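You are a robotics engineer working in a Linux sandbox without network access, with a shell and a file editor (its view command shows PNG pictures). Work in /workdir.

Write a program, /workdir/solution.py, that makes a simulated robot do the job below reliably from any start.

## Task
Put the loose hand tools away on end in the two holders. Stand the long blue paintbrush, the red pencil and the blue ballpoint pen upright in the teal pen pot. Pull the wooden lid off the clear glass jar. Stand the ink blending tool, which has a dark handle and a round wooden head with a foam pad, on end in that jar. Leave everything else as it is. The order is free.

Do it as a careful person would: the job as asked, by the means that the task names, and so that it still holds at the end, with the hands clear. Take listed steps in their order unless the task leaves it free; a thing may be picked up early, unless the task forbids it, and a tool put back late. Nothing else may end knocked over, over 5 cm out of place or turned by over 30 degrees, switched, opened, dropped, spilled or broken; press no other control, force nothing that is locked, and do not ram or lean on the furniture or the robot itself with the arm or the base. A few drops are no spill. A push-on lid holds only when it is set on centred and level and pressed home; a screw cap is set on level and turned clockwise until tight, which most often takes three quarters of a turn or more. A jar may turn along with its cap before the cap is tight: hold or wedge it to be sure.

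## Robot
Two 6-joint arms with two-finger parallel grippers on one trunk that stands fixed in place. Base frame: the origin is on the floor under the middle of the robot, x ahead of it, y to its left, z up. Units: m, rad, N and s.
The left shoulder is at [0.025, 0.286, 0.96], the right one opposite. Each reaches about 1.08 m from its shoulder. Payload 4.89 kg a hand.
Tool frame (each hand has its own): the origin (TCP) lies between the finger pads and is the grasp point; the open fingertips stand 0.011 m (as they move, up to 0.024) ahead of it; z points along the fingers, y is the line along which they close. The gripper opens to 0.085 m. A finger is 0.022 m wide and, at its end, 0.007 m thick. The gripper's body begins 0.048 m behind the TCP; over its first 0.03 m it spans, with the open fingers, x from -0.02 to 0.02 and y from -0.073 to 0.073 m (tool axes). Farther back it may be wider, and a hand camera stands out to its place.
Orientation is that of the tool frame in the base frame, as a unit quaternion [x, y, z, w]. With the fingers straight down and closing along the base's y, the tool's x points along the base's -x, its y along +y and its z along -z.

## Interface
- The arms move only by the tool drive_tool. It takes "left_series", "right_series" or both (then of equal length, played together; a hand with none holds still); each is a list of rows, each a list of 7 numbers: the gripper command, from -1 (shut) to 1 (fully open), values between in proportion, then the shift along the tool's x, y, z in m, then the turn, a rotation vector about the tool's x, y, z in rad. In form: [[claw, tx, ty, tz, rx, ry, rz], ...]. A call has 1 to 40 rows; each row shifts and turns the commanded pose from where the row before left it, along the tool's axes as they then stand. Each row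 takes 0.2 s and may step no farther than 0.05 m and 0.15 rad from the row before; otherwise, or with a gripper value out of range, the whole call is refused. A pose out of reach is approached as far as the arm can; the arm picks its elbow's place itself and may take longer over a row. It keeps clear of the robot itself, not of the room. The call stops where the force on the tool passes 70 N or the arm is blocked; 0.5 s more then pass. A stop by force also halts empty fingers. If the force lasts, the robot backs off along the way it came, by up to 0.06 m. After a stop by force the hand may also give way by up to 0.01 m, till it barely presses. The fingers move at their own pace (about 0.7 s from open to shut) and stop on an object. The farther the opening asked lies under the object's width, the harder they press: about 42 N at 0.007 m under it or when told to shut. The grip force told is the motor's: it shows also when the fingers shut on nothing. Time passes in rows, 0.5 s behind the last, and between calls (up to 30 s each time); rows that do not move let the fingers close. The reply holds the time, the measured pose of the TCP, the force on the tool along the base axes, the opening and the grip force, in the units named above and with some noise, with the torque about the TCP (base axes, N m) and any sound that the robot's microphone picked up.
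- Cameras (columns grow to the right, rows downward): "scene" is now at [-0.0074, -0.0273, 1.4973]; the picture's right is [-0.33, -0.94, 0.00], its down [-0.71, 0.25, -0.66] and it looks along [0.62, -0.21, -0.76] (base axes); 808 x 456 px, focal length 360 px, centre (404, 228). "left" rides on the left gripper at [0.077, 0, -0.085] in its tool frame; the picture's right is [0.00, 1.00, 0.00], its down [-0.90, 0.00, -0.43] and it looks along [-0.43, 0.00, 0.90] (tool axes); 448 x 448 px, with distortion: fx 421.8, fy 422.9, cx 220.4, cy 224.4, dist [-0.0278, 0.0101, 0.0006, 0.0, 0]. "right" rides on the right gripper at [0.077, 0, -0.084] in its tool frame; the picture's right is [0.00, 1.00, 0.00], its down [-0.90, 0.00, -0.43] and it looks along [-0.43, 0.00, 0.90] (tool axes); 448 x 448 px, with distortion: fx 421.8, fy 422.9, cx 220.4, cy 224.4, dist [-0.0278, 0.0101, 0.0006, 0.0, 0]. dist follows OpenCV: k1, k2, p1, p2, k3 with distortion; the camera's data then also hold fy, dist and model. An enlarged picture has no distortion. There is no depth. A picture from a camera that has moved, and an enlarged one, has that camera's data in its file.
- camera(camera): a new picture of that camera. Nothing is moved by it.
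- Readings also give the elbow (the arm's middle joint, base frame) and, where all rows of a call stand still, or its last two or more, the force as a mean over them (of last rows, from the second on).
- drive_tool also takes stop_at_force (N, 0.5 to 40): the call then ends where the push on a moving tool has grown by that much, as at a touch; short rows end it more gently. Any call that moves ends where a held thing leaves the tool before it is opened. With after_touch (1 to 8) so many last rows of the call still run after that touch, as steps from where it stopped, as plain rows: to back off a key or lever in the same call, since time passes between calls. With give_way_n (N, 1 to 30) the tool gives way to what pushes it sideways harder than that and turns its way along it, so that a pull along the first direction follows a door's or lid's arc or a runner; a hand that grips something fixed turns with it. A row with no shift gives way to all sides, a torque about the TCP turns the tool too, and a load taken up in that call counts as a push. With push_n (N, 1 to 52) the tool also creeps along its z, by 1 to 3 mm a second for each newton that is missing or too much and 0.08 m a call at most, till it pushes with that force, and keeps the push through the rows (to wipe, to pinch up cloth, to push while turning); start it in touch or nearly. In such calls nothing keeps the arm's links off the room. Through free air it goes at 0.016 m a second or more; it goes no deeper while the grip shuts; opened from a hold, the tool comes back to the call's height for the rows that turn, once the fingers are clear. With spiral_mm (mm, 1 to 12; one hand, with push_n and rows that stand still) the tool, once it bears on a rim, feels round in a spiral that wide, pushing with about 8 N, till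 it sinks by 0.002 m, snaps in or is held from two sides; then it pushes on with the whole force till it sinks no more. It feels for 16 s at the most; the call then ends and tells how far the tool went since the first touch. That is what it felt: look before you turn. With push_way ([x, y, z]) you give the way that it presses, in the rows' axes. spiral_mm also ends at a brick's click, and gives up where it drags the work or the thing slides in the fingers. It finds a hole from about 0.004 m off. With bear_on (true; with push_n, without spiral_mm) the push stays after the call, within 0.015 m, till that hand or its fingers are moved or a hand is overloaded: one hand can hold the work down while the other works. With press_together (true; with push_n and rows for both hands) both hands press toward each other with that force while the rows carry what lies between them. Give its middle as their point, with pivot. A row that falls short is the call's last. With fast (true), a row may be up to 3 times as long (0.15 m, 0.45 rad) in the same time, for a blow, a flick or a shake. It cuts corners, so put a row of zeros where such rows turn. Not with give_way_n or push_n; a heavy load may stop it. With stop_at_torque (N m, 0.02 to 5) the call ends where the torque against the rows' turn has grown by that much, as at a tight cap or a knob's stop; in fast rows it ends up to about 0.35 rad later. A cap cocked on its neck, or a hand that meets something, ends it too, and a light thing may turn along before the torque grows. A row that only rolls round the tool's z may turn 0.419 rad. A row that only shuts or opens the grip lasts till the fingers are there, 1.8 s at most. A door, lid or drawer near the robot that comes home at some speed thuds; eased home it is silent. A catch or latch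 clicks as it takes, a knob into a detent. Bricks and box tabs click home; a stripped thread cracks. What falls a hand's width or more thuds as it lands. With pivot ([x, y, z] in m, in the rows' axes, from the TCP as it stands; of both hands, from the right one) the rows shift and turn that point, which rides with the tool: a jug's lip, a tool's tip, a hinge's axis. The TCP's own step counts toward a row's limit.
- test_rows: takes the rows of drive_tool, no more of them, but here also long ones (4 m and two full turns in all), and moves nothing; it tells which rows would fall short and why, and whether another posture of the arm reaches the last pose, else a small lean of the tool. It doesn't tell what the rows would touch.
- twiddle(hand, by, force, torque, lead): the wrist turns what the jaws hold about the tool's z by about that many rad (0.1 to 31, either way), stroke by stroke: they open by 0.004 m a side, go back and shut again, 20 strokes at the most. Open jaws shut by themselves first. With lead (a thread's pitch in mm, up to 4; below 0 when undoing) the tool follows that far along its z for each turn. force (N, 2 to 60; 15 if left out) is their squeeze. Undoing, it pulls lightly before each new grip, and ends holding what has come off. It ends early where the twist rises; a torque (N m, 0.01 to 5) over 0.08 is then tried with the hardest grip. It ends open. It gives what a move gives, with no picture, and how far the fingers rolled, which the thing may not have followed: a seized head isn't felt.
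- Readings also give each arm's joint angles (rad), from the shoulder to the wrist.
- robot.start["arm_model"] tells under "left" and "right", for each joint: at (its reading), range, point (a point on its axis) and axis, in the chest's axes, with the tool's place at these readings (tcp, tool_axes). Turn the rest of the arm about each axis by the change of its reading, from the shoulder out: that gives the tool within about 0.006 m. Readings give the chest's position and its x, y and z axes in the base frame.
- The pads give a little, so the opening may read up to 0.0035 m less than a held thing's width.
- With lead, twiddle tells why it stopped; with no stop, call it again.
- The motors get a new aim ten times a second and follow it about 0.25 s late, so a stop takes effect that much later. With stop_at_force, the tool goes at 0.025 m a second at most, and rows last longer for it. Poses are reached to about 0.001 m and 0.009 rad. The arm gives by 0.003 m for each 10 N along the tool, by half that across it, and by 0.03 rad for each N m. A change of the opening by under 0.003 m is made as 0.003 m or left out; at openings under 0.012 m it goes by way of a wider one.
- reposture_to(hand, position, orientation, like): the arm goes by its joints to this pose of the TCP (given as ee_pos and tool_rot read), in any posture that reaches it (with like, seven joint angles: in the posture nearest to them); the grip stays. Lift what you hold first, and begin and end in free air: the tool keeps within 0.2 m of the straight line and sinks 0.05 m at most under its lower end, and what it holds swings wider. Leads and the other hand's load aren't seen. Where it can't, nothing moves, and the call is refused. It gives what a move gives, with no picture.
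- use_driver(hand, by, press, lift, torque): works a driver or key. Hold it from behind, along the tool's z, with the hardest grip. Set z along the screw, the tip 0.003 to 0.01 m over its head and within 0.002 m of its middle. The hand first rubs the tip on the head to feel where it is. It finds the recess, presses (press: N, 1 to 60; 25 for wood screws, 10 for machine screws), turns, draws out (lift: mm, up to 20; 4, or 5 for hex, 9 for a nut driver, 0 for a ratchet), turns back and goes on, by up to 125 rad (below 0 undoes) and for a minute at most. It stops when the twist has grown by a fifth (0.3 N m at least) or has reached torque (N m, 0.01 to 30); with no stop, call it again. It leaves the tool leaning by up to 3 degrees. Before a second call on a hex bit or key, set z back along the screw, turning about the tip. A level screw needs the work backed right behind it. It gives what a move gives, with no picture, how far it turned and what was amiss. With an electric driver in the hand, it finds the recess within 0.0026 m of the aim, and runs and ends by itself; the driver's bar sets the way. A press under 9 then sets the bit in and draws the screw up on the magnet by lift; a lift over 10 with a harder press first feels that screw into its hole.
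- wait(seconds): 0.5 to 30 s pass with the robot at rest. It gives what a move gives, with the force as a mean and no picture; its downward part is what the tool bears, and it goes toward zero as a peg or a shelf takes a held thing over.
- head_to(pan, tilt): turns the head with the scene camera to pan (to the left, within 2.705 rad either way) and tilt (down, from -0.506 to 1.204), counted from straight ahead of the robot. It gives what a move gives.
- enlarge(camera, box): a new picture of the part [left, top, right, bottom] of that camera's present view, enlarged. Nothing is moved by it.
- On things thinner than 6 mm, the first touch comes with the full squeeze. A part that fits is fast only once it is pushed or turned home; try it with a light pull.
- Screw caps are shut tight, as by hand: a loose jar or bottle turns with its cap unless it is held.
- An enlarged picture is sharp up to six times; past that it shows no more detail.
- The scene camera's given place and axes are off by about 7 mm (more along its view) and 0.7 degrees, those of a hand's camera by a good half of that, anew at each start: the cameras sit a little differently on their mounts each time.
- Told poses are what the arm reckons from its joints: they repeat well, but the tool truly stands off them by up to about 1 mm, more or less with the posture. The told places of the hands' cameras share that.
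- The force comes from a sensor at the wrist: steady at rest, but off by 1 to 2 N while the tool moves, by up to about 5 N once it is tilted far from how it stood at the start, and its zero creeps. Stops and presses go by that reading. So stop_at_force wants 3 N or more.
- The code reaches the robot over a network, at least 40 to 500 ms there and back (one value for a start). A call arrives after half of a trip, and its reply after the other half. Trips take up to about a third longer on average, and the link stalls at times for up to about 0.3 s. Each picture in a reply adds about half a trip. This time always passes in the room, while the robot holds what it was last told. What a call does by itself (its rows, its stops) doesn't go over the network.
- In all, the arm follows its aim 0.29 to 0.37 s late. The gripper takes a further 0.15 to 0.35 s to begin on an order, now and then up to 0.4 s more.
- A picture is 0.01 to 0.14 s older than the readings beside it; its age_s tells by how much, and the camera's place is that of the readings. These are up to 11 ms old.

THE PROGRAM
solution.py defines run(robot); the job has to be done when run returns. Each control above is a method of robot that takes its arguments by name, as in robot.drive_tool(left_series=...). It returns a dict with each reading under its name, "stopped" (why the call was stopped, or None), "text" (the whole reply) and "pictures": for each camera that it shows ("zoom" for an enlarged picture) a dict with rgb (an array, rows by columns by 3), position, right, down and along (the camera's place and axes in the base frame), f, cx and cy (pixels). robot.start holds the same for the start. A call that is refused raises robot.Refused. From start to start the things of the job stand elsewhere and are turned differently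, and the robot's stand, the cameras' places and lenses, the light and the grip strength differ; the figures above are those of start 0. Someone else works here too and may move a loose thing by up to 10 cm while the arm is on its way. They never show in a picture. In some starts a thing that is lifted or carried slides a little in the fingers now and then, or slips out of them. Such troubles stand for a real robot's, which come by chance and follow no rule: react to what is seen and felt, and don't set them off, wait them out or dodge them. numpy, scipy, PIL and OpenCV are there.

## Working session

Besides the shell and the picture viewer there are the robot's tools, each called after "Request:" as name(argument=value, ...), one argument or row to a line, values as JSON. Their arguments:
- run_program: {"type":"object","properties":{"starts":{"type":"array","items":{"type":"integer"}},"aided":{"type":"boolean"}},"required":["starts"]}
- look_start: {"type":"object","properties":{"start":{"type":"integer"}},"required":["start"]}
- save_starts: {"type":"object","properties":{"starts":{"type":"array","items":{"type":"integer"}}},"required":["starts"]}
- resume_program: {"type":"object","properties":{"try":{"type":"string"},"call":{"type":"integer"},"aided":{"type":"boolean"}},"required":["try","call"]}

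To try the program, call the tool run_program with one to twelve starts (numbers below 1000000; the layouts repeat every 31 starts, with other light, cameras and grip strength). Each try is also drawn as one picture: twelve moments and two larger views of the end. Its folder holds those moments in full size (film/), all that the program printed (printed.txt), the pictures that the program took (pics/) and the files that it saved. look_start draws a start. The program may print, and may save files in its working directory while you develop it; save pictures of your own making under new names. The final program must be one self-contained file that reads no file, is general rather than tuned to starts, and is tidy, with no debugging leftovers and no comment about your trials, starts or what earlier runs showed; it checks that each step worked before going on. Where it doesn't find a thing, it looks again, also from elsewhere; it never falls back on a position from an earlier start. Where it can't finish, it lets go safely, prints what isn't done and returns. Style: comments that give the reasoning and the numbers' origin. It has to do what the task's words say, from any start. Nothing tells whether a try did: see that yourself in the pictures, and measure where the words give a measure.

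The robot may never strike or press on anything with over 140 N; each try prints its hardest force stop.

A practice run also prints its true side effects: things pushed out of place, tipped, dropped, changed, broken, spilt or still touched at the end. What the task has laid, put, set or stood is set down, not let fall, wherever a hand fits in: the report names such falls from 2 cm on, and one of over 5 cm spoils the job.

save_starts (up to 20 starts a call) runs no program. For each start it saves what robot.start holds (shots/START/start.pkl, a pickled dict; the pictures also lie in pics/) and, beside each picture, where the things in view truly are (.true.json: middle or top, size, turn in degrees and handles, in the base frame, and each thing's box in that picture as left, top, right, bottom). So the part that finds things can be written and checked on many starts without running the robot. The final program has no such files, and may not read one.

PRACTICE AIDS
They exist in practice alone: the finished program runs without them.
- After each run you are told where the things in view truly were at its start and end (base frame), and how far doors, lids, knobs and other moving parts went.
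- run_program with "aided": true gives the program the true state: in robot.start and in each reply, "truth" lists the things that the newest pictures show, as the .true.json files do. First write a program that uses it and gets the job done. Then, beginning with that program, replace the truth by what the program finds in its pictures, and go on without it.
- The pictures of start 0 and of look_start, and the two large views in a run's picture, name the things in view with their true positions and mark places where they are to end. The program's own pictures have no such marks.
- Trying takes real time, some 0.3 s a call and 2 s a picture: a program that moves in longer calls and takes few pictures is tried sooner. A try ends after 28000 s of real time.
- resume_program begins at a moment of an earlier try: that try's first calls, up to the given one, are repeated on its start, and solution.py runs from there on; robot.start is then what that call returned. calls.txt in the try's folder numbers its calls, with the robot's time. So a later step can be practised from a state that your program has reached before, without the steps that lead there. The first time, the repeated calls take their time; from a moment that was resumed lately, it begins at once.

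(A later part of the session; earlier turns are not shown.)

```bash
cd /workdir && cat src/30_motion.py src/40_vision.py
```

```text
# ---------------------------------------------------------------------------------------------
# The room as the planner knows it, and the moves through it.
# ---------------------------------------------------------------------------------------------

CLUTTER = 0.05          # the mallet, the tallest thing near the bare strip, is 0.04 m high


def box_gap(beside, above):
    """The signed distance to a solid, from those to its side and to its top."""
    return np.hypot(np.maximum(beside, 0), np.maximum(above, 0)) + np.minimum(np.maximum(beside, above), 0)


class Room:
    """The table and what stands or lies on it."""

    def __init__(self):
        # The things of the job are on a bare strip between the table's front edge and the craft
        # things behind. Until the survey has measured both, all ahead counts as cluttered table.
        self.edge = self.back = 0.45
        self.cans = {}              # a Can for "pot", "jar" and, once it is off, "lid"
        self.tools = {}             # a Tool and its Line by name

    def ground_gap(self, centres):
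        x, z = centres[..., 0], centres[..., 2] - TABLE
        return np.minimum(box_gap(self.edge - x, z), box_gap(self.back - x, z - CLUTTER))

    def things_gap(self, centres, ignore=()):
        gap = np.full(centres.shape[:-1], 1.0)
        for name, can in self.cans.items():
            if name not in ignore:
                out = flat_distance(centres, can.centre)
                beside = np.maximum(out - CAN_RADIUS, can.bore - out)
                gap = np.minimum(gap, box_gap(beside, centres[..., 2] - TABLE - can.height))
        for name, (tool, line) in self.tools.items():
            if name not in ignore:
                ends = tool.point(line, [tool.girth / 2, tool.length - tool.girth / 2])
                gap = np.minimum(gap, segment_distance(centres, *ends) - tool.girth)
        return gap

    def free_radius(self, points, ignore=()):
        """How far these points of the table are from the borders of the strip and all that is on it."""
        points = on_table(points) + 0.005 * UP
        gap = np.minimum(points[..., 0] - self.edge, self.back - points[..., 0])
        for name, can in self.cans.items():
            if name not in ignore:
                gap = np.minimum(gap, flat_distance(points, can.centre) - CAN_RADIUS)
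        return np.minimum(gap, self.things_gap(points, ignore))

    def spots(self, step):
        """A grid of points on the strip, as far to each side as the arms work in comfort."""
        return table_grid((self.edge + 0.05, -0.72), (self.back - 0.04, 0.46), step).reshape(-1, 3)


class Rig:
    """Both arms: their readings, what they hold, and planned moves."""

    ROW_SHIFT, ROW_TURN, MOST_ROWS = 0.045, 0.135, 40     # a tenth under drive_tool's limits
    MARGIN = 0.025                                        # kept to the room on free moves

    def __init__(self, robot, room):
        self.robot, self.room = robot, room
        self.reading = robot.start
        chest = np.array(robot.start["chest position"])
        self.arms = {hand: Arm(robot.start["arm_model"][hand], chest) for hand in HANDS}
        self.asked = {hand: self.width(hand) for hand in HANDS}       # the opening asked for
        self.load = {hand: np.zeros((0, 4)) for hand in HANDS}        # held thing, as spheres
        self.random = np.random.default_rng(0)

    def pose(self, hand):
        pose = np.eye(4)
        pose[:3, :3] = Rotation.from_quat(self.reading[hand + "_tool_rot"]).as_matrix()
        pose[:3, 3] = self.reading[hand + "_ee_pos"]
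        return pose

    def joints(self, hand):
        return np.array(self.reading[hand + "_joint angles"])[[0, 1, 3, 4, 5, 6]]

    def width(self, hand):
        return min(self.reading[hand + "_grip_width"], FULL_OPENING)

    def force(self, hand):
        return np.array(self.reading[hand + "_wrist_force"])

    def body(self, hand, loaded=True):
        """The spheres of an arm as it stands, with or without what it holds."""
        on_tool = np.vstack([gripper_spheres(self.width(hand))] + loaded * [self.load[hand]])
        return self.arms[hand].spheres(self.joints(hand), on_tool)

    def clearance(self, hand, q, opening=None, load=None, ignore=(), low=False, other=True):
        """The least gap between the arm at these joint angles and anything else.

        `low` is for poses in which the fingers and the load are meant to be at the table.
        """
        load = self.load[hand] if load is None else load
        gripper = gripper_spheres(self.width(hand) if opening is None else opening)
        centres, radii = self.arms[hand].spheres(q, np.vstack([load, gripper]))
        first = len(load) + FINGER_SPHERES if low else 0
        gap = np.min(self.room.things_gap(centres, ignore) - radii, -1)
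        gap = np.minimum(gap, (self.room.ground_gap(centres) - radii)[..., first:].min(-1))
        # The trunk and head lie within 0.2 m of the base's z; only the upper arm comes nearer.
        trunk = np.linalg.norm(centres[..., :2], axis=-1) - radii - 0.2
        gap = np.minimum(gap, trunk[..., :len(load) + len(gripper)].min(-1))
        if other:
            gap = np.minimum(gap, spheres_gap(centres, radii, *self.body(OTHER[hand])))
        return gap

    def assess(self, hand, poses, **how):
        """Joint angles and clearance for poses; the clearance is -1 where out of reach."""
        q, reachable = self.arms[hand].inverse(poses)
        gap = np.full(reachable.shape, -1.0)
        if reachable.any():
            gap[reachable] = self.clearance(hand, q[reachable], **how)
        return q, gap

    def drive(self, hand, rows, **options):
        """Play rows of shift and turn at the opening asked for. Returns why they were stopped."""
        claw = float(np.clip(2 * self.asked[hand] / FULL_OPENING - 1, -1, 1))
        rows = [[claw] + [float(value) for value in row] for row in rows]
        for first in range(0, len(rows), self.MOST_ROWS):
            series = {hand + "_series": rows[first:first + self.MOST_ROWS]}
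            self.reading = self.robot.drive_tool(**series, **options)
            if self.reading["stopped"]:
                return self.reading["stopped"]
        return None

    def follow(self, hand, path, pace=1.0, **options):
        """Go along a path of poses that starts where the hand is, easing in and out."""
        places, turns = path[:, :3, 3], Rotation.from_matrix(path[:, :3, :3])
        steps = np.maximum(np.linalg.norm(np.diff(places, axis=0), axis=1) / self.ROW_SHIFT,
                           (turns[:-1].inv() * turns[1:]).magnitude() / self.ROW_TURN) / pace
        along = np.concatenate([[0], np.cumsum(steps + 1e-9)])
        weights = [0.3, 0.7] + [1.0] * max(int(np.ceil(along[-1] - 2)), 0) + [0.7, 0.3]
        marks = np.concatenate([[0], np.cumsum(weights)]) / sum(weights) * along[-1]
        marks = np.minimum(marks, along[-1])
        places = np.stack([np.interp(marks, along, column) for column in places.T], -1)
        turns = Slerp(along, turns)(marks)
        back = turns[:-1].inv()
        rows = np.hstack([back.apply(np.diff(places, axis=0)), (back * turns[1:]).as_rotvec()])
        return self.drive(hand, rows, **options)

    def line(self, hand, goal, pace=1.0, **options):
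        return self.follow(hand, straight(self.pose(hand), goal), pace, **options)

    def grip(self, hand, opening):
        """Drive the fingers toward an opening and return the width that they stop at."""
        self.asked[hand] = opening
        self.drive(hand, np.zeros((2, 6)))
        return self.width(hand)

    def detours(self, hand, start, goal):
        """Joint-space via points to try, the shortest ways first."""
        arm = self.arms[hand]
        yield []

        def raised(q, by):
            pose = arm.forward(q)
            inward = unit((arm.base - pose[:3, 3]) * [1, 1, 0])
            for draw_in in (0.0, 0.05, 0.12):
                via, reachable = arm.inverse(shifted(pose, by * UP + draw_in * inward))
                if reachable:
                    return [via]
            return []

        for by in (0.05, 0.1, 0.16, 0.24):
            first, last = raised(start, by), raised(goal, by)
            yield from (raised((start + goal) / 2, by), first, last, first + last)
        for attempt in range(300):
            spread = (0.15 + attempt / 400) * np.array([0.6, 0.5, 0.6, 1, 1, 1])
            via = start + self.random.uniform(0.2, 0.8) * (goal - start) + self.random.normal(0, spread)
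            via = np.clip(via, arm.limits[:, 0], arm.limits[:, 1])
            by = self.random.choice([0.03, 0.08, 0.15])
            yield raised(start, by) + [via] + raised(goal, by)

    def route(self, hand, goal, ignore=()):
        """A path of poses to the goal that keeps clear, or None."""
        arm = self.arms[hand]
        start, end = arm.inverse(self.pose(hand))[0], arm.inverse(goal)
        if not end[1]:
            return None
        ends = np.array([start, end[0]])
        at_ends = self.clearance(hand, ends, ignore=ignore)
        for tried, vias in enumerate(self.detours(hand, *ends)):
            corners = [ends[0], *vias, ends[1]]
            q = np.vstack([np.linspace(a, b, int(np.abs(b - a).max() / 0.025) + 2)[:-1]
                           for a, b in zip(corners, corners[1:])] + [ends[1:]])
            path = arm.forward(q)
            # A load stays over the table if it can, so that a slip does not lose it.
            if len(self.load[hand]) and tried < 150:
                ahead = to_base(path, self.load[hand][:, :3].mean(0))[:, 0]
                if ahead.min() < min(self.room.edge + 0.04, ahead[0], ahead[-1]) - 0.005:
                    continue
            # Close to its ends a path may be as tight as they are.
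            gone = np.linalg.norm(path[:, None, :3, 3] - path[[0, -1], :3, 3], axis=-1)
            need = np.minimum(self.MARGIN, np.min(at_ends + 0.15 * gone, axis=1)) - 0.003
            if np.all(self.clearance(hand, q, ignore=ignore) >= need):
                return path
        return None

    def travel(self, hand, goal, pace=1.0, ignore=()):
        """Go to a pose through free air."""
        path = self.route(hand, goal, ignore)
        if path is None:
            raise Trouble(f"no clear way for the {hand} arm")
        stopped = self.follow(hand, path, pace)
        if stopped:
            raise Trouble(f"the {hand} arm was stopped: {stopped}")
        miss = np.linalg.norm(self.pose(hand)[:3, 3] - goal[:3, 3])
        if miss > 0.02:
            raise Trouble(f"the {hand} arm fell {miss:.2f} m short")


def spheres_gap(centres, radii, other_centres, other_radii):
    """The least gap between each set of spheres in a stack and one other set."""
    squared = (dot(centres, centres)[..., None] + dot(other_centres, other_centres)
               - 2 * centres @ other_centres.T)
    return np.min(np.sqrt(np.maximum(squared, 0)) - radii[:, None] - other_radii, axis=(-1, -2))


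# ---------------------------------------------------------------------------------------------
# Vision. Things are found by laying their known shapes into a picture and scoring the fit.
# ---------------------------------------------------------------------------------------------

def ramp(value, low, high):
    return np.clip((value - low) / (high - low), 0, 1)


def climb(score, start, steps, rounds=14):
    """The peak of a score near a start, by ever finer grids. Returns the place and its score."""
    place, steps = np.array(start, float), np.array(steps, float)
    grid = np.array(list(itertools.product((0, -1, 1, -2, 2), repeat=len(place))))
    for _ in range(rounds):
        scores = score(place + grid * steps)
        best = np.argmax(scores)
        place += grid[best] * steps
        if np.abs(grid[best]).max() < 2:
            steps *= 0.7
    return place, float(scores[best])


class Camera:
    """The geometry of a picture without distortion."""

    def __init__(self, data, offset=0.0):
        self.position = np.array(data["position"]) + offset
        self.axes = unit([data["right"], data["down"], data["along"]])
        self.f, self.centre = data["f"], np.array([data["cx"], data["cy"]])
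        self.size = np.array(data["rgb"].shape[1::-1])

    def project(self, points):
        local = (points - self.position) @ self.axes.T
        return self.f * local[..., :2] / np.maximum(local[..., 2:], 1e-3) + self.centre

    def shows(self, points):
        pixels = self.project(points)
        return np.all((pixels >= 1) & (pixels < self.size - 1), -1)


class Picture(Camera):
    """A picture, split into layers that tell from 0 to 1 how well each pixel has a colour."""

    def __init__(self, data, offset=0.0):
        super().__init__(data, offset)
        rgb = np.ascontiguousarray(data["rgb"])
        if data.get("dist") is not None:
            ideal = np.array([[self.f, 0, self.centre[0]], [0, self.f, self.centre[1]], [0, 0, 1]])
            lens = ideal.copy()
            lens[1, 1] = data.get("fy", self.f)
            rgb = cv2.undistort(rgb, lens, np.array(data["dist"], float), None, ideal)
        self.rgb = cv2.GaussianBlur(rgb.astype(np.float32), (0, 0), 0.7)
        r, g, b = np.moveaxis(self.rgb, -1, 0)

        def over(first, second):
            return (first - second) / (first + second + 20)     # 20 calms the grain in the dark

        # The table's wood is about (190, 145, 86). It sets the scale of brightness, and its hue
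        # is the mark for the lid's. Glare adds white, which leaves this hue as it is.
        hue = cv2.GaussianBlur(g - b, (0, 0), 1) / np.maximum(cv2.GaussianBlur(r - b, (0, 0), 1), 10)
        wood = (over(r, b) > 0.2) & (hue > 0.4) & (hue < 0.8) & (r > 110)
        wood_hue, wood_red = (np.median(hue[wood]), np.median(r[wood])) if wood.sum() > 500 else (0.58, 190)
        self.light = self.rgb.max(-1) / wood_red
        saturation = np.ptp(self.rgb, axis=-1) / (self.rgb.max(-1) + 10)
        self.layers = np.stack([
            ramp(over(b, r), -0.02, 0.12) * ramp(over(b, g), 0.0, 0.08),
            ramp(over(r, g), 0.2, 0.3) * ramp(hue, 0.42, 0.3),
            ramp(self.light, 0.55, 0.35),
            ramp(saturation, 0.42, 0.25),
            ramp(over(g, r), 0.02, 0.1) * ramp(over(b, g), 0.1, 0.05) * ramp(g / wood_red, 0.68, 0.55),
            ramp(hue - wood_hue, 0.015, 0.05) * ramp(hue - wood_hue, 0.2, 0.15) * ramp(over(r, b), 0.15, 0.22)])
        self.wood = wood

    def sample(self, stack, layer, points):
        """The values at these points in space, each from its layer of a stack; 0 out of view."""
        pixels = np.rint(self.project(points)).astype(int)
        inside = np.clip(pixels, 0, self.size - 1)
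        return stack[layer, inside[..., 1], inside[..., 0]] * np.all(inside == pixels, -1)

    def ridges(self):
        """For 12 directions of the normal, how much a thin line there stands out, from 0 to 1.

        Each direction is scaled by its own surroundings, so the wood's grain counts for little.
        """
        image = np.log(self.rgb[..., 1] + self.rgb[..., 2] + 20)
        xx, xy, yy = (ndimage.gaussian_filter(image, 1.1, order=order) for order in ((0, 2), (1, 1), (2, 0)))
        stack = []
        for angle in np.arange(12) * np.pi / 12:
            c, s = np.cos(angle), np.sin(angle)
            bend = np.abs(c * c * xx + 2 * c * s * xy + s * s * yy)
            cross = np.abs(s * s * xx - 2 * c * s * xy + c * c * yy)
            usual = np.exp(cv2.GaussianBlur(np.log(bend + 3e-4), (0, 0), 14))
            stack.append(cv2.GaussianBlur(ramp((bend - cross) / usual, 0.5, 4).astype(np.float32), (0, 0), 1))
        return np.stack(stack)


@functools.cache
def stencil(tool, spacing):
    """Test points round a tool: their distance from its foot, toward the camera and sideways,
    with the layer that each is read from and its weight."""
    rows = []
    for along in np.arange(spacing / 2 - 0.012, tool.length + 0.012, spacing):
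        radius = tool.radius(along)
        layer, weight = next((band[2:] for band in tool.bands if band[0] <= along < band[1]), (None, 0))
        if layer != tool.colour:
            rows.append((along, radius, 0, tool.colour, -1))
        for side in (-1, 1):
            if weight:
                rows.append((along, 0.87 * radius, 0.5 * side * radius, layer, weight / 2))
            if weight > 0:
                rows.append((along, 0, side * (radius + 0.0025), layer, -weight / 2))
    along, toward, aside, layer, weight = np.array(rows).T
    return along, toward, aside, layer.astype(int), weight


def tool_fit(picture, tool, lines, spacing=0.002, part=(-1, 1)):
    """How well the tool is seen on each of these lines; 1 is a perfect match.

    Only the `part` between two distances from its foot counts. What lies outside the picture
    counts a little against a line, so that a whole view beats a glimpse.
    """
    along, toward, aside, layer, weight = stencil(tool, spacing)
    weight = weight * (along > part[0]) * (along < part[1])
    foot, axis = np.broadcast_arrays(lines.foot, lines.axis)
    side = unit(np.cross(axis, picture.position - tool.middle(lines)))
    frame = np.stack([axis, np.cross(side, axis), side], -2)
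    points = foot[..., None, :] + np.column_stack([along, toward, aside]) @ frame
    wanted = np.maximum(weight, 0)
    in_view = picture.shows(points) @ wanted
    return picture.sample(picture.layers, layer, points) @ weight / (0.7 * in_view + 0.3 * wanted.sum())


def find_lying(picture, tool, low, high):
    """The best line for a tool that lies between two corners of the table, and its score."""
    points = table_grid(low, high, 0.003).reshape(-1, 3) + tool.girth * UP
    seeds = points[picture.sample(picture.layers, tool.colour, points) > 0.5]
    if not len(seeds):
        return None, 0.0
    seeds = seeds[::len(seeds) // 600 + 1]

    # First the direction in which the colour runs on from each seed, as a narrow streak.
    yaws = np.arange(60) * np.pi / 60
    streak = np.linspace(-0.024, 0.024, 9)[:, None, None] * heading(yaws)
    beside = (tool.girth + 0.003) * heading(yaws + np.pi / 2)
    strength = sum(weight * picture.sample(picture.layers, tool.colour,
                                           seeds[:, None, None] + streak + side * beside).mean(1)
                   for side, weight in ((0, 1), (-1, -0.5), (1, -0.5)))
    picked = []
    for index in np.argsort(-strength.max(1)):
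        if len(picked) < 20 and all(flat_distance(seeds[index], seeds[other]) > 0.015 for other in picked):
            picked.append(index)

    # Then the whole tool along each such streak, either way round.
    def score(places, spacing=0.002):
        return tool_fit(picture, tool, tool.lying(on_table(places), places[..., 2]), spacing)

    tries = []
    for index in picked:
        yaw = yaws[np.argmax(strength[index])] + np.add.outer([0, np.pi], [-0.04, 0, 0.04]).reshape(-1, 1)
        middles = seeds[index] + (tool.length / 2 - np.arange(*tool.bands[0][:2], 0.005))[:, None] * heading(yaw)
        middles[..., 2] = yaw
        for places in middles.reshape(2, -1, 3):
            scores = score(places, 0.006)
            tries.append((scores.max(), places[np.argmax(scores)]))
    tries.sort(key=lambda entry: -entry[0])
    place, best = max((climb(score, place, (0.0015, 0.0015, 0.015)) for _, place in tries[:4]),
                      key=lambda entry: entry[1])
    return tool.lying(on_table(place), place[2]), best


def silhouette(picture, centres, bottom, top, count=40, radius=CAN_RADIUS):
    """Points on the outline of upright cans as the camera sees it, and the outward direction of each.

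    `bottom` and `top` are heights over the table.
    """
    sight = picture.position - centres
    reach = np.linalg.norm(sight[..., :2], axis=-1, keepdims=True)
    facing, half = np.arctan2(sight[..., 1:2], sight[..., :1]), np.arccos(np.minimum(radius / reach, 1))
    share = np.linspace(-1, 1, count // 2)
    near, far, ends = facing + half * share, facing + np.pi + (np.pi - half) * share, np.ones(count // 5)
    angles = np.concatenate([near, far, facing + half * ends, facing - half * ends], -1)
    upward = np.linspace(bottom, top, len(ends))
    heights = np.concatenate([np.full(len(share), bottom), np.full(len(share), top), upward, upward])
    outward = heading(angles)
    return centres[..., None, :] + radius * outward + heights[:, None] * UP, outward


def can_fit(picture, centres, layer, bottom, top, blur=0.002):
    """How well a colour fills the outline of an upright can and ends there."""
    points, outward = silhouette(picture, centres, bottom, top)
    core = centres[..., None, :] + (bottom + top) / 2 * UP
    weighted = ((points - blur * outward, 0.3), (points - blur / 2 * outward, 0.3), ((points + core) / 2, 0.4),
                (points + blur / 2 * outward, -0.5), (points + blur * outward, -0.5))
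    return sum(weight * picture.sample(picture.layers, layer, where).mean(-1) for where, weight in weighted)


def glass_fit(picture, centres):
    """How well thin lines follow the sides, the base and the rim of the clear jar.

    The darkest lines are those of the inner wall. The sides cross the grain and count double.
    """
    outline, outward = silhouette(picture, centres, 0.003, HEIGHT["jar"] - 0.005, 50, BORE)
    ring = np.broadcast_to(heading(np.arange(40) * np.pi / 20), centres.shape[:-1] + (40, 3))
    rim = centres[..., None, :] + (CAN_RADIUS + BORE) / 2 * ring + HEIGHT["jar"] * UP
    points = np.concatenate([outline[..., :25, :], rim, outline[..., 50:, :]], -2)
    way = np.concatenate([np.cross(UP, outward[..., :25, :]), np.cross(UP, ring), 0 * outward[..., 50:, :] + UP], -2)
    step = picture.project(points + 0.001 * way) - picture.project(points)
    direction = np.rint(np.arctan2(step[..., 0], -step[..., 1]) * 12 / np.pi).astype(int) % 12
    weight = 1 + way[..., 2]
    return dot(picture.sample(picture.ridges, direction, points), weight) / weight.sum(-1)


def find_can(score, low, high, step=0.004):
    """The best centre between two corners of the table for a score of centres, and that score."""
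    grid = table_grid(low, high, step)
    scores = np.stack([score(row) for row in grid])
    peaks = np.flatnonzero(scores == ndimage.maximum_filter(scores, 7))
    peaks = peaks[np.argsort(-scores.ravel()[peaks])[:3]]
    place, best = max((climb(lambda places: score(on_table(places)), start[:2], (step / 3, step / 3), 10)
                       for start in grid.reshape(-1, 3)[peaks]), key=lambda entry: entry[1])
    return on_table(place), best


def find_held(picture, tool, pose, expected):
    """The line of a held tool in the hand's frame, and its score.

    Between the flat pads it can only slide along them and swing about their closing direction.
    """
    grip = dot(tip_ahead(0) * UP - expected.foot, expected.axis)
    across = np.cross([0, 1, 0], expected.axis)

    def local(places):
        slide, shift, swing = np.moveaxis(places[..., None], -2, 0)
        axis = np.cos(swing) * expected.axis + np.sin(swing) * across
        return Line(tool.point(expected, grip) + shift * across - (grip + slide) * axis, axis)

    def score(places, spacing=0.002):
        fit = tool_fit(picture, tool, line_to_base(pose, local(places)), spacing, (-1, grip - 0.012))
        return fit - 2 * np.abs(places[..., 0]) - 2 * np.abs(places[..., 1])    # small slides are likelier

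    places = np.array(list(itertools.product(np.arange(-0.04, 0.041, 0.005), np.arange(-0.009, 0.01, 0.003),
                                             np.arange(-0.7, 0.7, 0.025))))
    place, best = climb(score, places[np.argmax(score(places, 0.006))], (0.002, 0.0015, 0.01))
    return local(place), best


def find_upright(picture, tool, centre, expected=None):
    """The line of a tool that stands in the holder at this centre, and its score."""
    height = HEIGHT[tool.holder]
    part = (height, 1) if tool.holder == "pot" else (-1, 1)      # the pot hides the lower part

    def lines(places):
        foot = on_table(centre[:2] + places[..., :2]) + FLOOR * UP
        return Line(foot, unit(on_table(centre[:2] + places[..., 2:]) + height * UP - foot))

    def score(places, spacing=0.002):
        found = lines(places)
        out = np.maximum(np.linalg.norm(places[..., :2], axis=-1), np.linalg.norm(places[..., 2:], axis=-1))
        fit = tool_fit(picture, tool, found, spacing, part) - 30 * np.maximum(out - BORE, 0)
        # One view leaves the depth open; of equal fits, take the one nearest to how it was left.
        axis = UP if expected is None else expected.axis
        return fit - 0.1 * angle_between(found.axis, axis)

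    feet, tops = (np.arange(-0.036, 0.037, step) for step in (0.009, 0.004))
    places = np.array(list(itertools.product(feet, feet, tops, tops)))
    places = places[np.maximum(np.hypot(*places.T[:2]), np.hypot(*places.T[2:])) < BORE + 0.002]
    place, best = climb(score, places[np.argmax(score(places, 0.006))], (0.003, 0.003, 0.0015, 0.0015), 8)
    return lines(place), best
```

```bash
cd /workdir && cat src/50_plan.py
```

```text
# ---------------------------------------------------------------------------------------------
# Plans. Each lists the ways to do a step, drops those out of reach or too tight, and takes the
# cheapest. A cost of 1 is about one joint at its limit, or a bare touch with something.
# ---------------------------------------------------------------------------------------------

EMPTY = np.zeros((0, 4))
HOVER = 0.045           # the hand takes its last look from this height over a tool
LIFT = 0.018            # the jar is carried just clear of the lying rods, which are 0.01 m thick
SIDE_RUN = 0.09         # the side hand starts this far back, with its fingertips clear of the jar
PULL = 0.035            # the lid's plug is 0.01 m long
LEAN_OFFSET = 0.013     # a rod's foot goes this far off the middle, toward the rim that it leans on

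# The heights of the fingertips when a hand takes a can from above. On the closed jar they stay
# 0.003 m above the glass.
TIP_HEIGHT = {"lid": HEIGHT["closed jar"] - LID_RIM + 0.003, "jar": HEIGHT["jar"] - 0.022}

# A grip on a lying tool is tilted toward its foot; one on a standing tool, toward `azimuth`.
Grip = namedtuple("Grip", "hand tool along tilt flip azimuth", defaults=[None])
Relay = namedtuple("Relay", "cost grip pose")
Insertion = namedtuple("Insertion", "cost above down leaned away")
Opening = namedtuple("Opening", "top_hand grip way side")


def working_opening(tool, along):
    """The opening with which the fingers go round a tool: 0.012 m to spare on either side."""
    return 2 * tool.radius(along) + 0.024


def release_opening(tool):
    """In the jar there is room for only 0.004 m a side."""
    return 2 * tool.radius(tool.grip) + (0.008 if tool.holder == "jar" else 0.022)


def stands(line):
    return bool(np.all(line.axis[..., 2] > 0.7))


def pick_pose(grip, line):
    """The hand on a tool. At a lying one the pads' lowest corner ends 0.001 m over the table."""
    point = grip.tool.point(line, grip.along)
    tip = tip_ahead(2 * grip.tool.radius(grip.along))
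    if grip.azimuth is not None:
        return backed(reaching(point, grip.azimuth, grip.tilt, grip.flip), tip - 0.009)
    pose = reaching(point, azimuth_of(-line.axis), grip.tilt, grip.flip)
    inset = np.minimum(point[..., 2] - TABLE - 0.001, PAD_HALF_WIDTH) / (np.cos(grip.tilt) + abs(np.sin(grip.tilt)))
    # A tilted pad meets the tool as far from its lower edge as from its end.
    upward = np.sign(grip.tilt) * grip.flip * pose[..., :3, 0]
    pose = shifted(pose, (PAD_HALF_WIDTH - inset)[..., None] * upward)
    return backed(pose, tip - inset)


def standing_pose(held, foot, azimuth):
    """The hand that holds a tool upright on this foot, with its fingers closing along an azimuth."""
    across = unit(np.cross(held.axis, np.cross([0, 1, 0], held.axis)))
    return make_pose(foot, heading(azimuth), UP) @ np.linalg.inv(make_pose(held.foot, across, held.axis))


def can_pose(centre, what, azimuth, tilt, flip):
    return backed(reaching(centre + TIP_HEIGHT[what] * UP, azimuth, tilt, flip), tip_ahead(2 * CAN_RADIUS))


class Planner:
    """Chooses hands, grips and places."""

    def __init__(self, rig):
        self.rig, self.room = rig, rig.room

    def rate(self, hand, stages, least=0.008, **how):
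        """The cost of moves, each given by the same stages; infinite where one is not possible."""
        q, gap = self.rig.assess(hand, np.stack(np.broadcast_arrays(*stages), -3), **how)
        gap = gap.min(-1)
        cost = self.rig.arms[hand].strain(q).max(-1) + np.clip(1 - gap / 0.03, 0, 1) ** 2
        unwound = np.ptp(q[..., 5], axis=-1) < np.pi    # the last joint cannot pass its limit
        return np.where((gap >= least) & unwound, cost, np.inf)

    def effort(self, hand, poses, near=None):
        """A small cost for turning the joints far from where they are, or from another pose."""
        arm = self.rig.arms[hand]
        start = self.rig.joints(hand) if near is None else arm.inverse(near)[0]
        return 0.1 * np.abs(arm.inverse(poses)[0] - start).max(-1)

    def viewpoint(self, hand, points, distances, slants, ignore=(), near=None, extra=None):
        """The cost and the pose for the hand's camera to look at these points.

        `slants` are the angles of the line of sight from straight down. `extra` adds a cost for
        the poses and the lines of sight.
        """
        azimuth, slant, distance, flip = combinations(circle(24), slants, distances, (1, -1))
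        sight = np.sin(slant)[:, None] * heading(azimuth) - np.cos(slant)[:, None] * UP
        eye = (points.min(0) + points.max(0)) / 2 - distance[:, None] * sight
        poses = reaching(eye, azimuth, slant + flip * SQUINT, flip)
        poses = shifted(poses, -poses[:, :3, :3] @ CAMERA_PLACE)
        cost = self.rate(hand, [poses], 0.025, opening=FULL_OPENING) + self.effort(hand, poses, near) + 0.5 * slant
        usable = np.flatnonzero(np.isfinite(cost))
        if not len(usable):
            return np.inf, None
        share = np.linspace(0.03, 0.9, 24)[:, None, None]
        rays = points + share * (eye[usable, None, None] - points)
        centres, radii = self.rig.body(OTHER[hand], loaded=False)
        blocked = self.room.things_gap(rays, ignore) < 0.005
        blocked |= np.any(np.linalg.norm(rays[..., None, :] - centres, axis=-1) < radii + 0.005, -1)
        cost = cost[usable] + 6 * blocked.any(1).mean(-1) + distance[usable]
        if extra:
            cost += extra(poses[usable], sight[usable])
        return cost.min(), poses[usable[np.argmin(cost)]]

    def insertion(self, hand, tool, held, near=None):
        """The cheapest way to stand a held tool in its holder."""
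        holder = self.room.cans[tool.holder]
        inside = [name for name, (_, line) in self.room.tools.items()
                  if name != tool.name and flat_distance(line.foot, holder.centre) < CAN_RADIUS]
        if tool.holder == "jar":
            # The fingers reach into the jar too. It is they that have to be in its middle.
            azimuth, offset = combinations(circle(24), (0, 0.003, 0.006))
            fingers = standing_pose(held, holder.centre, azimuth)[:, :3, 2]
            toward, lean, cost = unit(fingers * [1, 1, 0]), 0.0, offset
        else:
            # A rod is leaned until it nearly rests on the rim, best away from the robot, where
            # it is out of the way of the next. The steeper it stands, the less its foot slides.
            azimuth, lean_azimuth = combinations(circle(24), circle(12))
            toward, offset = heading(lean_azimuth), np.full(len(azimuth), LEAN_OFFSET)
            lean = np.arctan((BORE - tool.girth - LEAN_OFFSET - 0.002) / (holder.height - FLOOR))
            cost = 0.15 * (1 - toward[:, 0])
        foot = holder.centre + offset[:, None] * toward + FLOOR * UP
        down = standing_pose(held, foot, azimuth)
        leaned = turned(down, lean * np.cross(UP, toward), foot)
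        tops = [other.point(line, other.length)[2] for other, line in map(self.room.tools.get, inside)]
        above = shifted(down, (max([TABLE + holder.height] + tops) + 0.02 - TABLE) * UP)
        if tool.holder == "jar":
            away = shifted(down, 0.06 * UP)
            stages = [above, down, shifted(down, 0.01 * UP)]
        else:
            away = shifted(backed(leaned, 0.055), 0.015 * UP)
            stages = [above, down, leaned, away]
        cost = cost + self.rate(hand, stages, 0.002, load=EMPTY, opening=release_opening(tool), ignore=[tool.name])
        if inside:
            others = [name for name in [*self.room.cans, *self.room.tools] if name not in inside]
            rods = np.concatenate([tool.points(line_to_base(pose, held), 24) for pose in (down, leaned)], -2)
            gap = self.room.things_gap(rods, others).min(-1) - tool.girth
            cost = cost + 2 * np.clip(1 - gap / 0.014, 0, 2) ** 2
        if near is not None:
            cost = cost + self.effort(hand, above, near)
        best = np.argmin(cost)
        return Insertion(cost[best], above[best], down[best], leaned[best], away[best])

    def rate_touch(self, grip, poses):
        """The cost of going down to these poses at the table, with the fingers round the tool."""
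        return self.rate(grip.hand, [shifted(poses, HOVER * UP), poses], low=True, load=EMPTY,
                         opening=working_opening(grip.tool, grip.along), ignore=[grip.tool.name])

    def rate_pick(self, grip, lines):
        return self.rate_touch(grip, pick_pose(grip, lines))

    def rate_hold(self, grip, line):
        """The cost of putting the tool into its holder from this grip."""
        held = line_to_local(pick_pose(grip, line), line)
        return self.insertion(grip.hand, grip.tool, held).cost

    @staticmethod
    def grips(tool, line, hands=HANDS):
        """The grips for standing a tool on end, each with the line as it counts it and a cost.

        The hand leans by the same angle from the plumb when it picks a lying tool up as from the
        level when it has stood it on end. A level hand would bring the wrist down to the table.
        """
        if stands(line):
            return [(Grip(hand, tool, tool.grip, tilt, flip, azimuth), line, 2 * tilt) for hand, tilt, flip, azimuth
                    in itertools.product(hands, (0.0, 0.12, 0.25), (1, -1), circle(8)) if tilt or flip == 1]
        ends = [(tool, line, 0.0)] + ([(tool.upside_down, tool.reverse(line), 0.25)] if tool.upside_down else [])
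        return [(Grip(hand, end, end.grip, tilt, flip), end_line, cost + 0.2 * tilt) for hand, (end, end_line, cost), tilt, flip
                in itertools.product(hands, ends, (0.0, 0.15, 0.3, 0.5, 0.7), (1, -1))]

    def direct(self, tool, line, hands=HANDS):
        """The cheapest grip that takes a tool from the table to its holder: cost, grip and line.

        The ink tool is shorter than the jar, so only fingers that come from above can put it in.
        """
        best = np.inf, None, None
        if tool.holder == "pot" or stands(line):
            for grip, end_line, cost in self.grips(tool, line, hands):
                cost += self.rate_pick(grip, end_line)
                if cost < best[0]:
                    cost += self.rate_hold(grip, end_line)
                if cost < best[0]:
                    best = cost, grip, end_line
        return best

    def free_lines(self, tool, margin, upright=False):
        """Lines on which the tool could be put on the table, and a cost for being near other things."""
        spots = self.room.spots(0.04)
        index, yaw = combinations(np.arange(len(spots)), circle(18))
        lines = Line(spots, 0 * spots + UP) if upright else tool.lying(spots[index], yaw)
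        room = self.room.free_radius(tool.points(lines, 6), [tool.name]).min(-1) - tool.girth
        return part_of(lines, room > margin), 0.5 * np.clip(1 - room[room > margin] / 0.07, 0, 1)

    def onward(self, tool, lines):
        """For each of these lines, the cost of the best direct grip."""
        best = np.full(len(lines.foot), np.inf)
        for grip, ends, cost in self.grips(tool, lines) if len(best) else ():
            cost += self.rate_hold(grip, part_of(ends, 0))
            hopeful = np.flatnonzero(cost < best)
            if len(hopeful):
                best[hopeful] = np.minimum(best[hopeful], cost + self.rate_pick(grip, part_of(ends, hopeful)))
        return best

    def relay(self, tool, line, hands=HANDS):
        """A grip, and a pose for putting the tool down again where a direct grip is easy.

        A rod is turned and moved as it lies. The ink tool is stood on its foam.
        """
        upright = tool.holder == "jar"
        lines, cost = self.free_lines(tool, 0.025, upright)
        cost = cost + self.onward(tool, lines) + flat_distance(tool.middle(lines), tool.middle(line))
        order = np.argsort(cost)[:60 if upright else 400]
        index, azimuth = combinations(order, circle(18) if upright else [0])
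        lines, cost = part_of(lines, index), cost[index]
        if upright:
            grips = [(grip, extra) for grip, _, extra in self.grips(tool, line, hands)]
        else:
            grips = [(Grip(hand, tool, tool.balance, tilt, flip), abs(tilt))
                     for hand, tilt, flip in itertools.product(hands, (0.0, 0.35, -0.35), (1, -1))]
        best = Relay(np.inf, None, None)
        for grip, first in grips if len(cost) else ():
            first += self.rate_pick(grip, line)
            if first + cost.min() < best.cost:
                held = line_to_local(pick_pose(grip, line), line)
                poses = standing_pose(held, lines.foot, azimuth) if upright else pick_pose(grip, lines)
                total = first + cost + self.rate_touch(grip, poses)
                if total.min() < best.cost:
                    best = Relay(total.min(), grip, poses[np.argmin(total)])
        return best

    def laying(self, hand, tool, held):
        """A pose in which the hand can lay its tool on a free part of the table, or None."""
        lines, cost = self.free_lines(tool, 0.015)
        best = np.inf, None
        for flip in (1, -1):
            across = flip * unit(np.cross(UP, lines.axis))
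            poses = make_pose(lines.foot, across, lines.axis) @ np.linalg.inv(make_pose(held.foot, [0, 1, 0], held.axis))
            total = cost + self.effort(hand, poses) + self.rate(hand, [shifted(poses, HOVER * UP), poses], low=True)
            if len(total) and total.min() < best[0]:
                best = total.min(), poses[np.argmin(total)]
        return best[1]

    def top_grips(self, hand, centre, what):
        """Poses that take the jar or its lid from above, and their costs, the cheapest first."""
        azimuth, tilt, flip = combinations(circle(18), (0.0, 0.25, 0.5), (1, -1))
        poses = can_pose(centre, what, azimuth, tilt, flip)
        cost = self.rate_top(hand, poses) + tilt + np.where((tilt == 0) & (flip == -1), np.inf, 0)
        order = [index for index in np.argsort(cost) if np.isfinite(cost[index])]
        return poses[order], cost[order]

    def rate_top(self, hand, poses):
        return self.rate(hand, [backed(poses, 0.085), shifted(poses, PULL * UP), poses],
                         opening=FULL_OPENING, load=EMPTY, ignore=["jar"], other=False)

    def jar_way(self, hand, grip, start, goal):
        """The corners of a low way for the jar, which keeps its turn, or None."""
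        if flat_distance(start, goal) < 0.001:
            return [start]
        vias = np.vstack([(start + goal) / 2, self.room.spots(0.025)])
        share = np.linspace(0, 1, 20)[:, None]
        ways = np.concatenate([start + share * (vias[:, None] - start), vias[:, None] + share * (goal - vias[:, None])], 1)
        rods = [name for name, (tool, line) in self.room.tools.items() if tool.points(line)[:, 2].max() < TABLE + 0.008]
        room = self.room.free_radius(ways, ["jar"] + rods) - CAN_RADIUS
        need = np.minimum(0.015, np.minimum(room[:, :1], room[:, -1:]) - 0.002)
        over_rods = np.mean(self.room.free_radius(ways, ["jar"]) - CAN_RADIUS < need, 1)
        cost = flat_distance(vias, start) + flat_distance(vias, goal) + over_rods - np.minimum(room, 0.04).mean(1)
        usable = np.flatnonzero(np.all(room >= need, 1))
        for index in usable[np.argsort(cost[usable])][:12]:
            poses = shifted(grip, ways[index] - start + LIFT * UP)
            if np.isfinite(self.rate(hand, list(poses), opening=FULL_OPENING, load=EMPTY, ignore=["jar"], other=False)):
                return [start, vias[index], goal]
        return None

    def opening(self):
        """How to open the jar: one hand takes the lid from above, the other the glass from the side.

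        If both cannot get at it where it stands, the upper hand first carries it between them.
        """
        home = self.room.cans["jar"].centre
        spots = self.room.spots(0.025)
        room = self.room.free_radius(spots, ["jar"]) - CAN_RADIUS
        spots, room = np.vstack([home, spots[room > 0.015]]), np.append(1, room[room > 0.015])
        carrying = np.where(np.arange(len(spots)), 0.6, 0) + flat_distance(spots, home) + np.clip(1 - room / 0.04, 0, 1) / 2
        index, azimuth, tilt = combinations(np.arange(len(spots)), circle(24), (1.31, 1.2))
        sides = backed(reaching(spots[index] + 0.047 * UP, azimuth, tilt), 0.005)
        best = np.inf, None
        for top_hand in HANDS:
            side_hand = OTHER[top_hand]
            grips, grip_cost = self.top_grips(top_hand, home, "lid")
            if not len(grips):
                continue
            costs = carrying[index] + self.rate(side_hand, [backed(sides, SIDE_RUN), sides],
                                                opening=FULL_OPENING, ignore=["jar"], other=False)
            for choice in np.argsort(costs)[:150]:
                if costs[choice] + grip_cost[0] >= best[0]:
                    break
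                spot, side = spots[index[choice]], sides[choice]
                tops = shifted(grips, spot - home)
                gap = self.between_arms(top_hand, [tops, shifted(tops, PULL * UP)], [side, backed(side, SIDE_RUN)])
                total = costs[choice] + grip_cost + self.rate_top(top_hand, tops) + np.clip(1 - gap / 0.03, 0, 1) ** 2
                total[gap < 0.004] = np.inf
                pick = np.argmin(total)
                way = self.jar_way(top_hand, grips[pick], home, spot) if total[pick] < best[0] else None
                if way:
                    best = total[pick], Opening(top_hand, grips[pick], way, side)
        return best[1]

    def between_arms(self, hand, stages, other_poses):
        """The least gap between one arm in stacks of poses and the other arm in a few poses."""
        def body(name, poses):
            arm = self.rig.arms[name]
            return arm.spheres(arm.inverse(np.stack(poses, -3))[0], gripper_spheres(FULL_OPENING))

        centres, radii = body(OTHER[hand], other_poses)
        return spheres_gap(*body(hand, stages), centres.reshape(-1, 3), np.tile(radii, len(centres))).min(-1)

    def lid_rest(self, hand, grip, start, keep_free):
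        """A pose for laying the lid on the table, well away from all else, or None.

        `grip` is the hand's pose when the lid is on the jar at `start`.
        """
        spots = self.room.spots(0.03)
        room = np.minimum(self.room.free_radius(spots), self.room.things_gap(spots + 0.005 * UP) - 0.01)
        apart = self.room.things_gap(spots + 0.005 * UP)
        for a, b in zip(keep_free, keep_free[1:]):
            lane = segment_distance(spots, a, b) - CAN_RADIUS
            room, apart = np.minimum(room, lane), np.minimum(apart, lane)
        usable = np.flatnonzero(room > CAN_RADIUS + 0.012)
        index, turn = combinations(usable, (0, -0.7, 0.7, -1.4, 1.4))
        drop = HEIGHT["closed jar"] - HEIGHT["lid"]
        poses = shifted(turned(grip, turn[:, None] * UP, start), spots[index] - start - drop * UP)
        cost = (self.rate(hand, [shifted(poses, 0.06 * UP), poses], low=True, opening=FULL_OPENING, load=EMPTY)
                + 2 * np.clip(1 - apart[index] / 0.15, 0, 1) ** 2 + flat_distance(spots[index], start) + 0.1 * np.abs(turn))
        return poses[np.argmin(cost)] if np.isfinite(cost).any() else None

    def jar_move(self, start, goal):
        """The hand, its grip and the way for carrying the open jar, or None."""
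        options = []
        for hand in HANDS:
            grips, cost = self.top_grips(hand, start, "jar")
            if len(grips):
                cost = cost + self.rate_top(hand, shifted(grips, goal - start)) + self.effort(hand, grips)
                options += [(cost[index], hand, grips[index]) for index in np.flatnonzero(np.isfinite(cost))]
        for _, hand, grip in sorted(options, key=lambda option: option[0])[:20]:
            way = self.jar_way(hand, grip, start, goal)
            if way:
                return hand, grip, way
        return None
```

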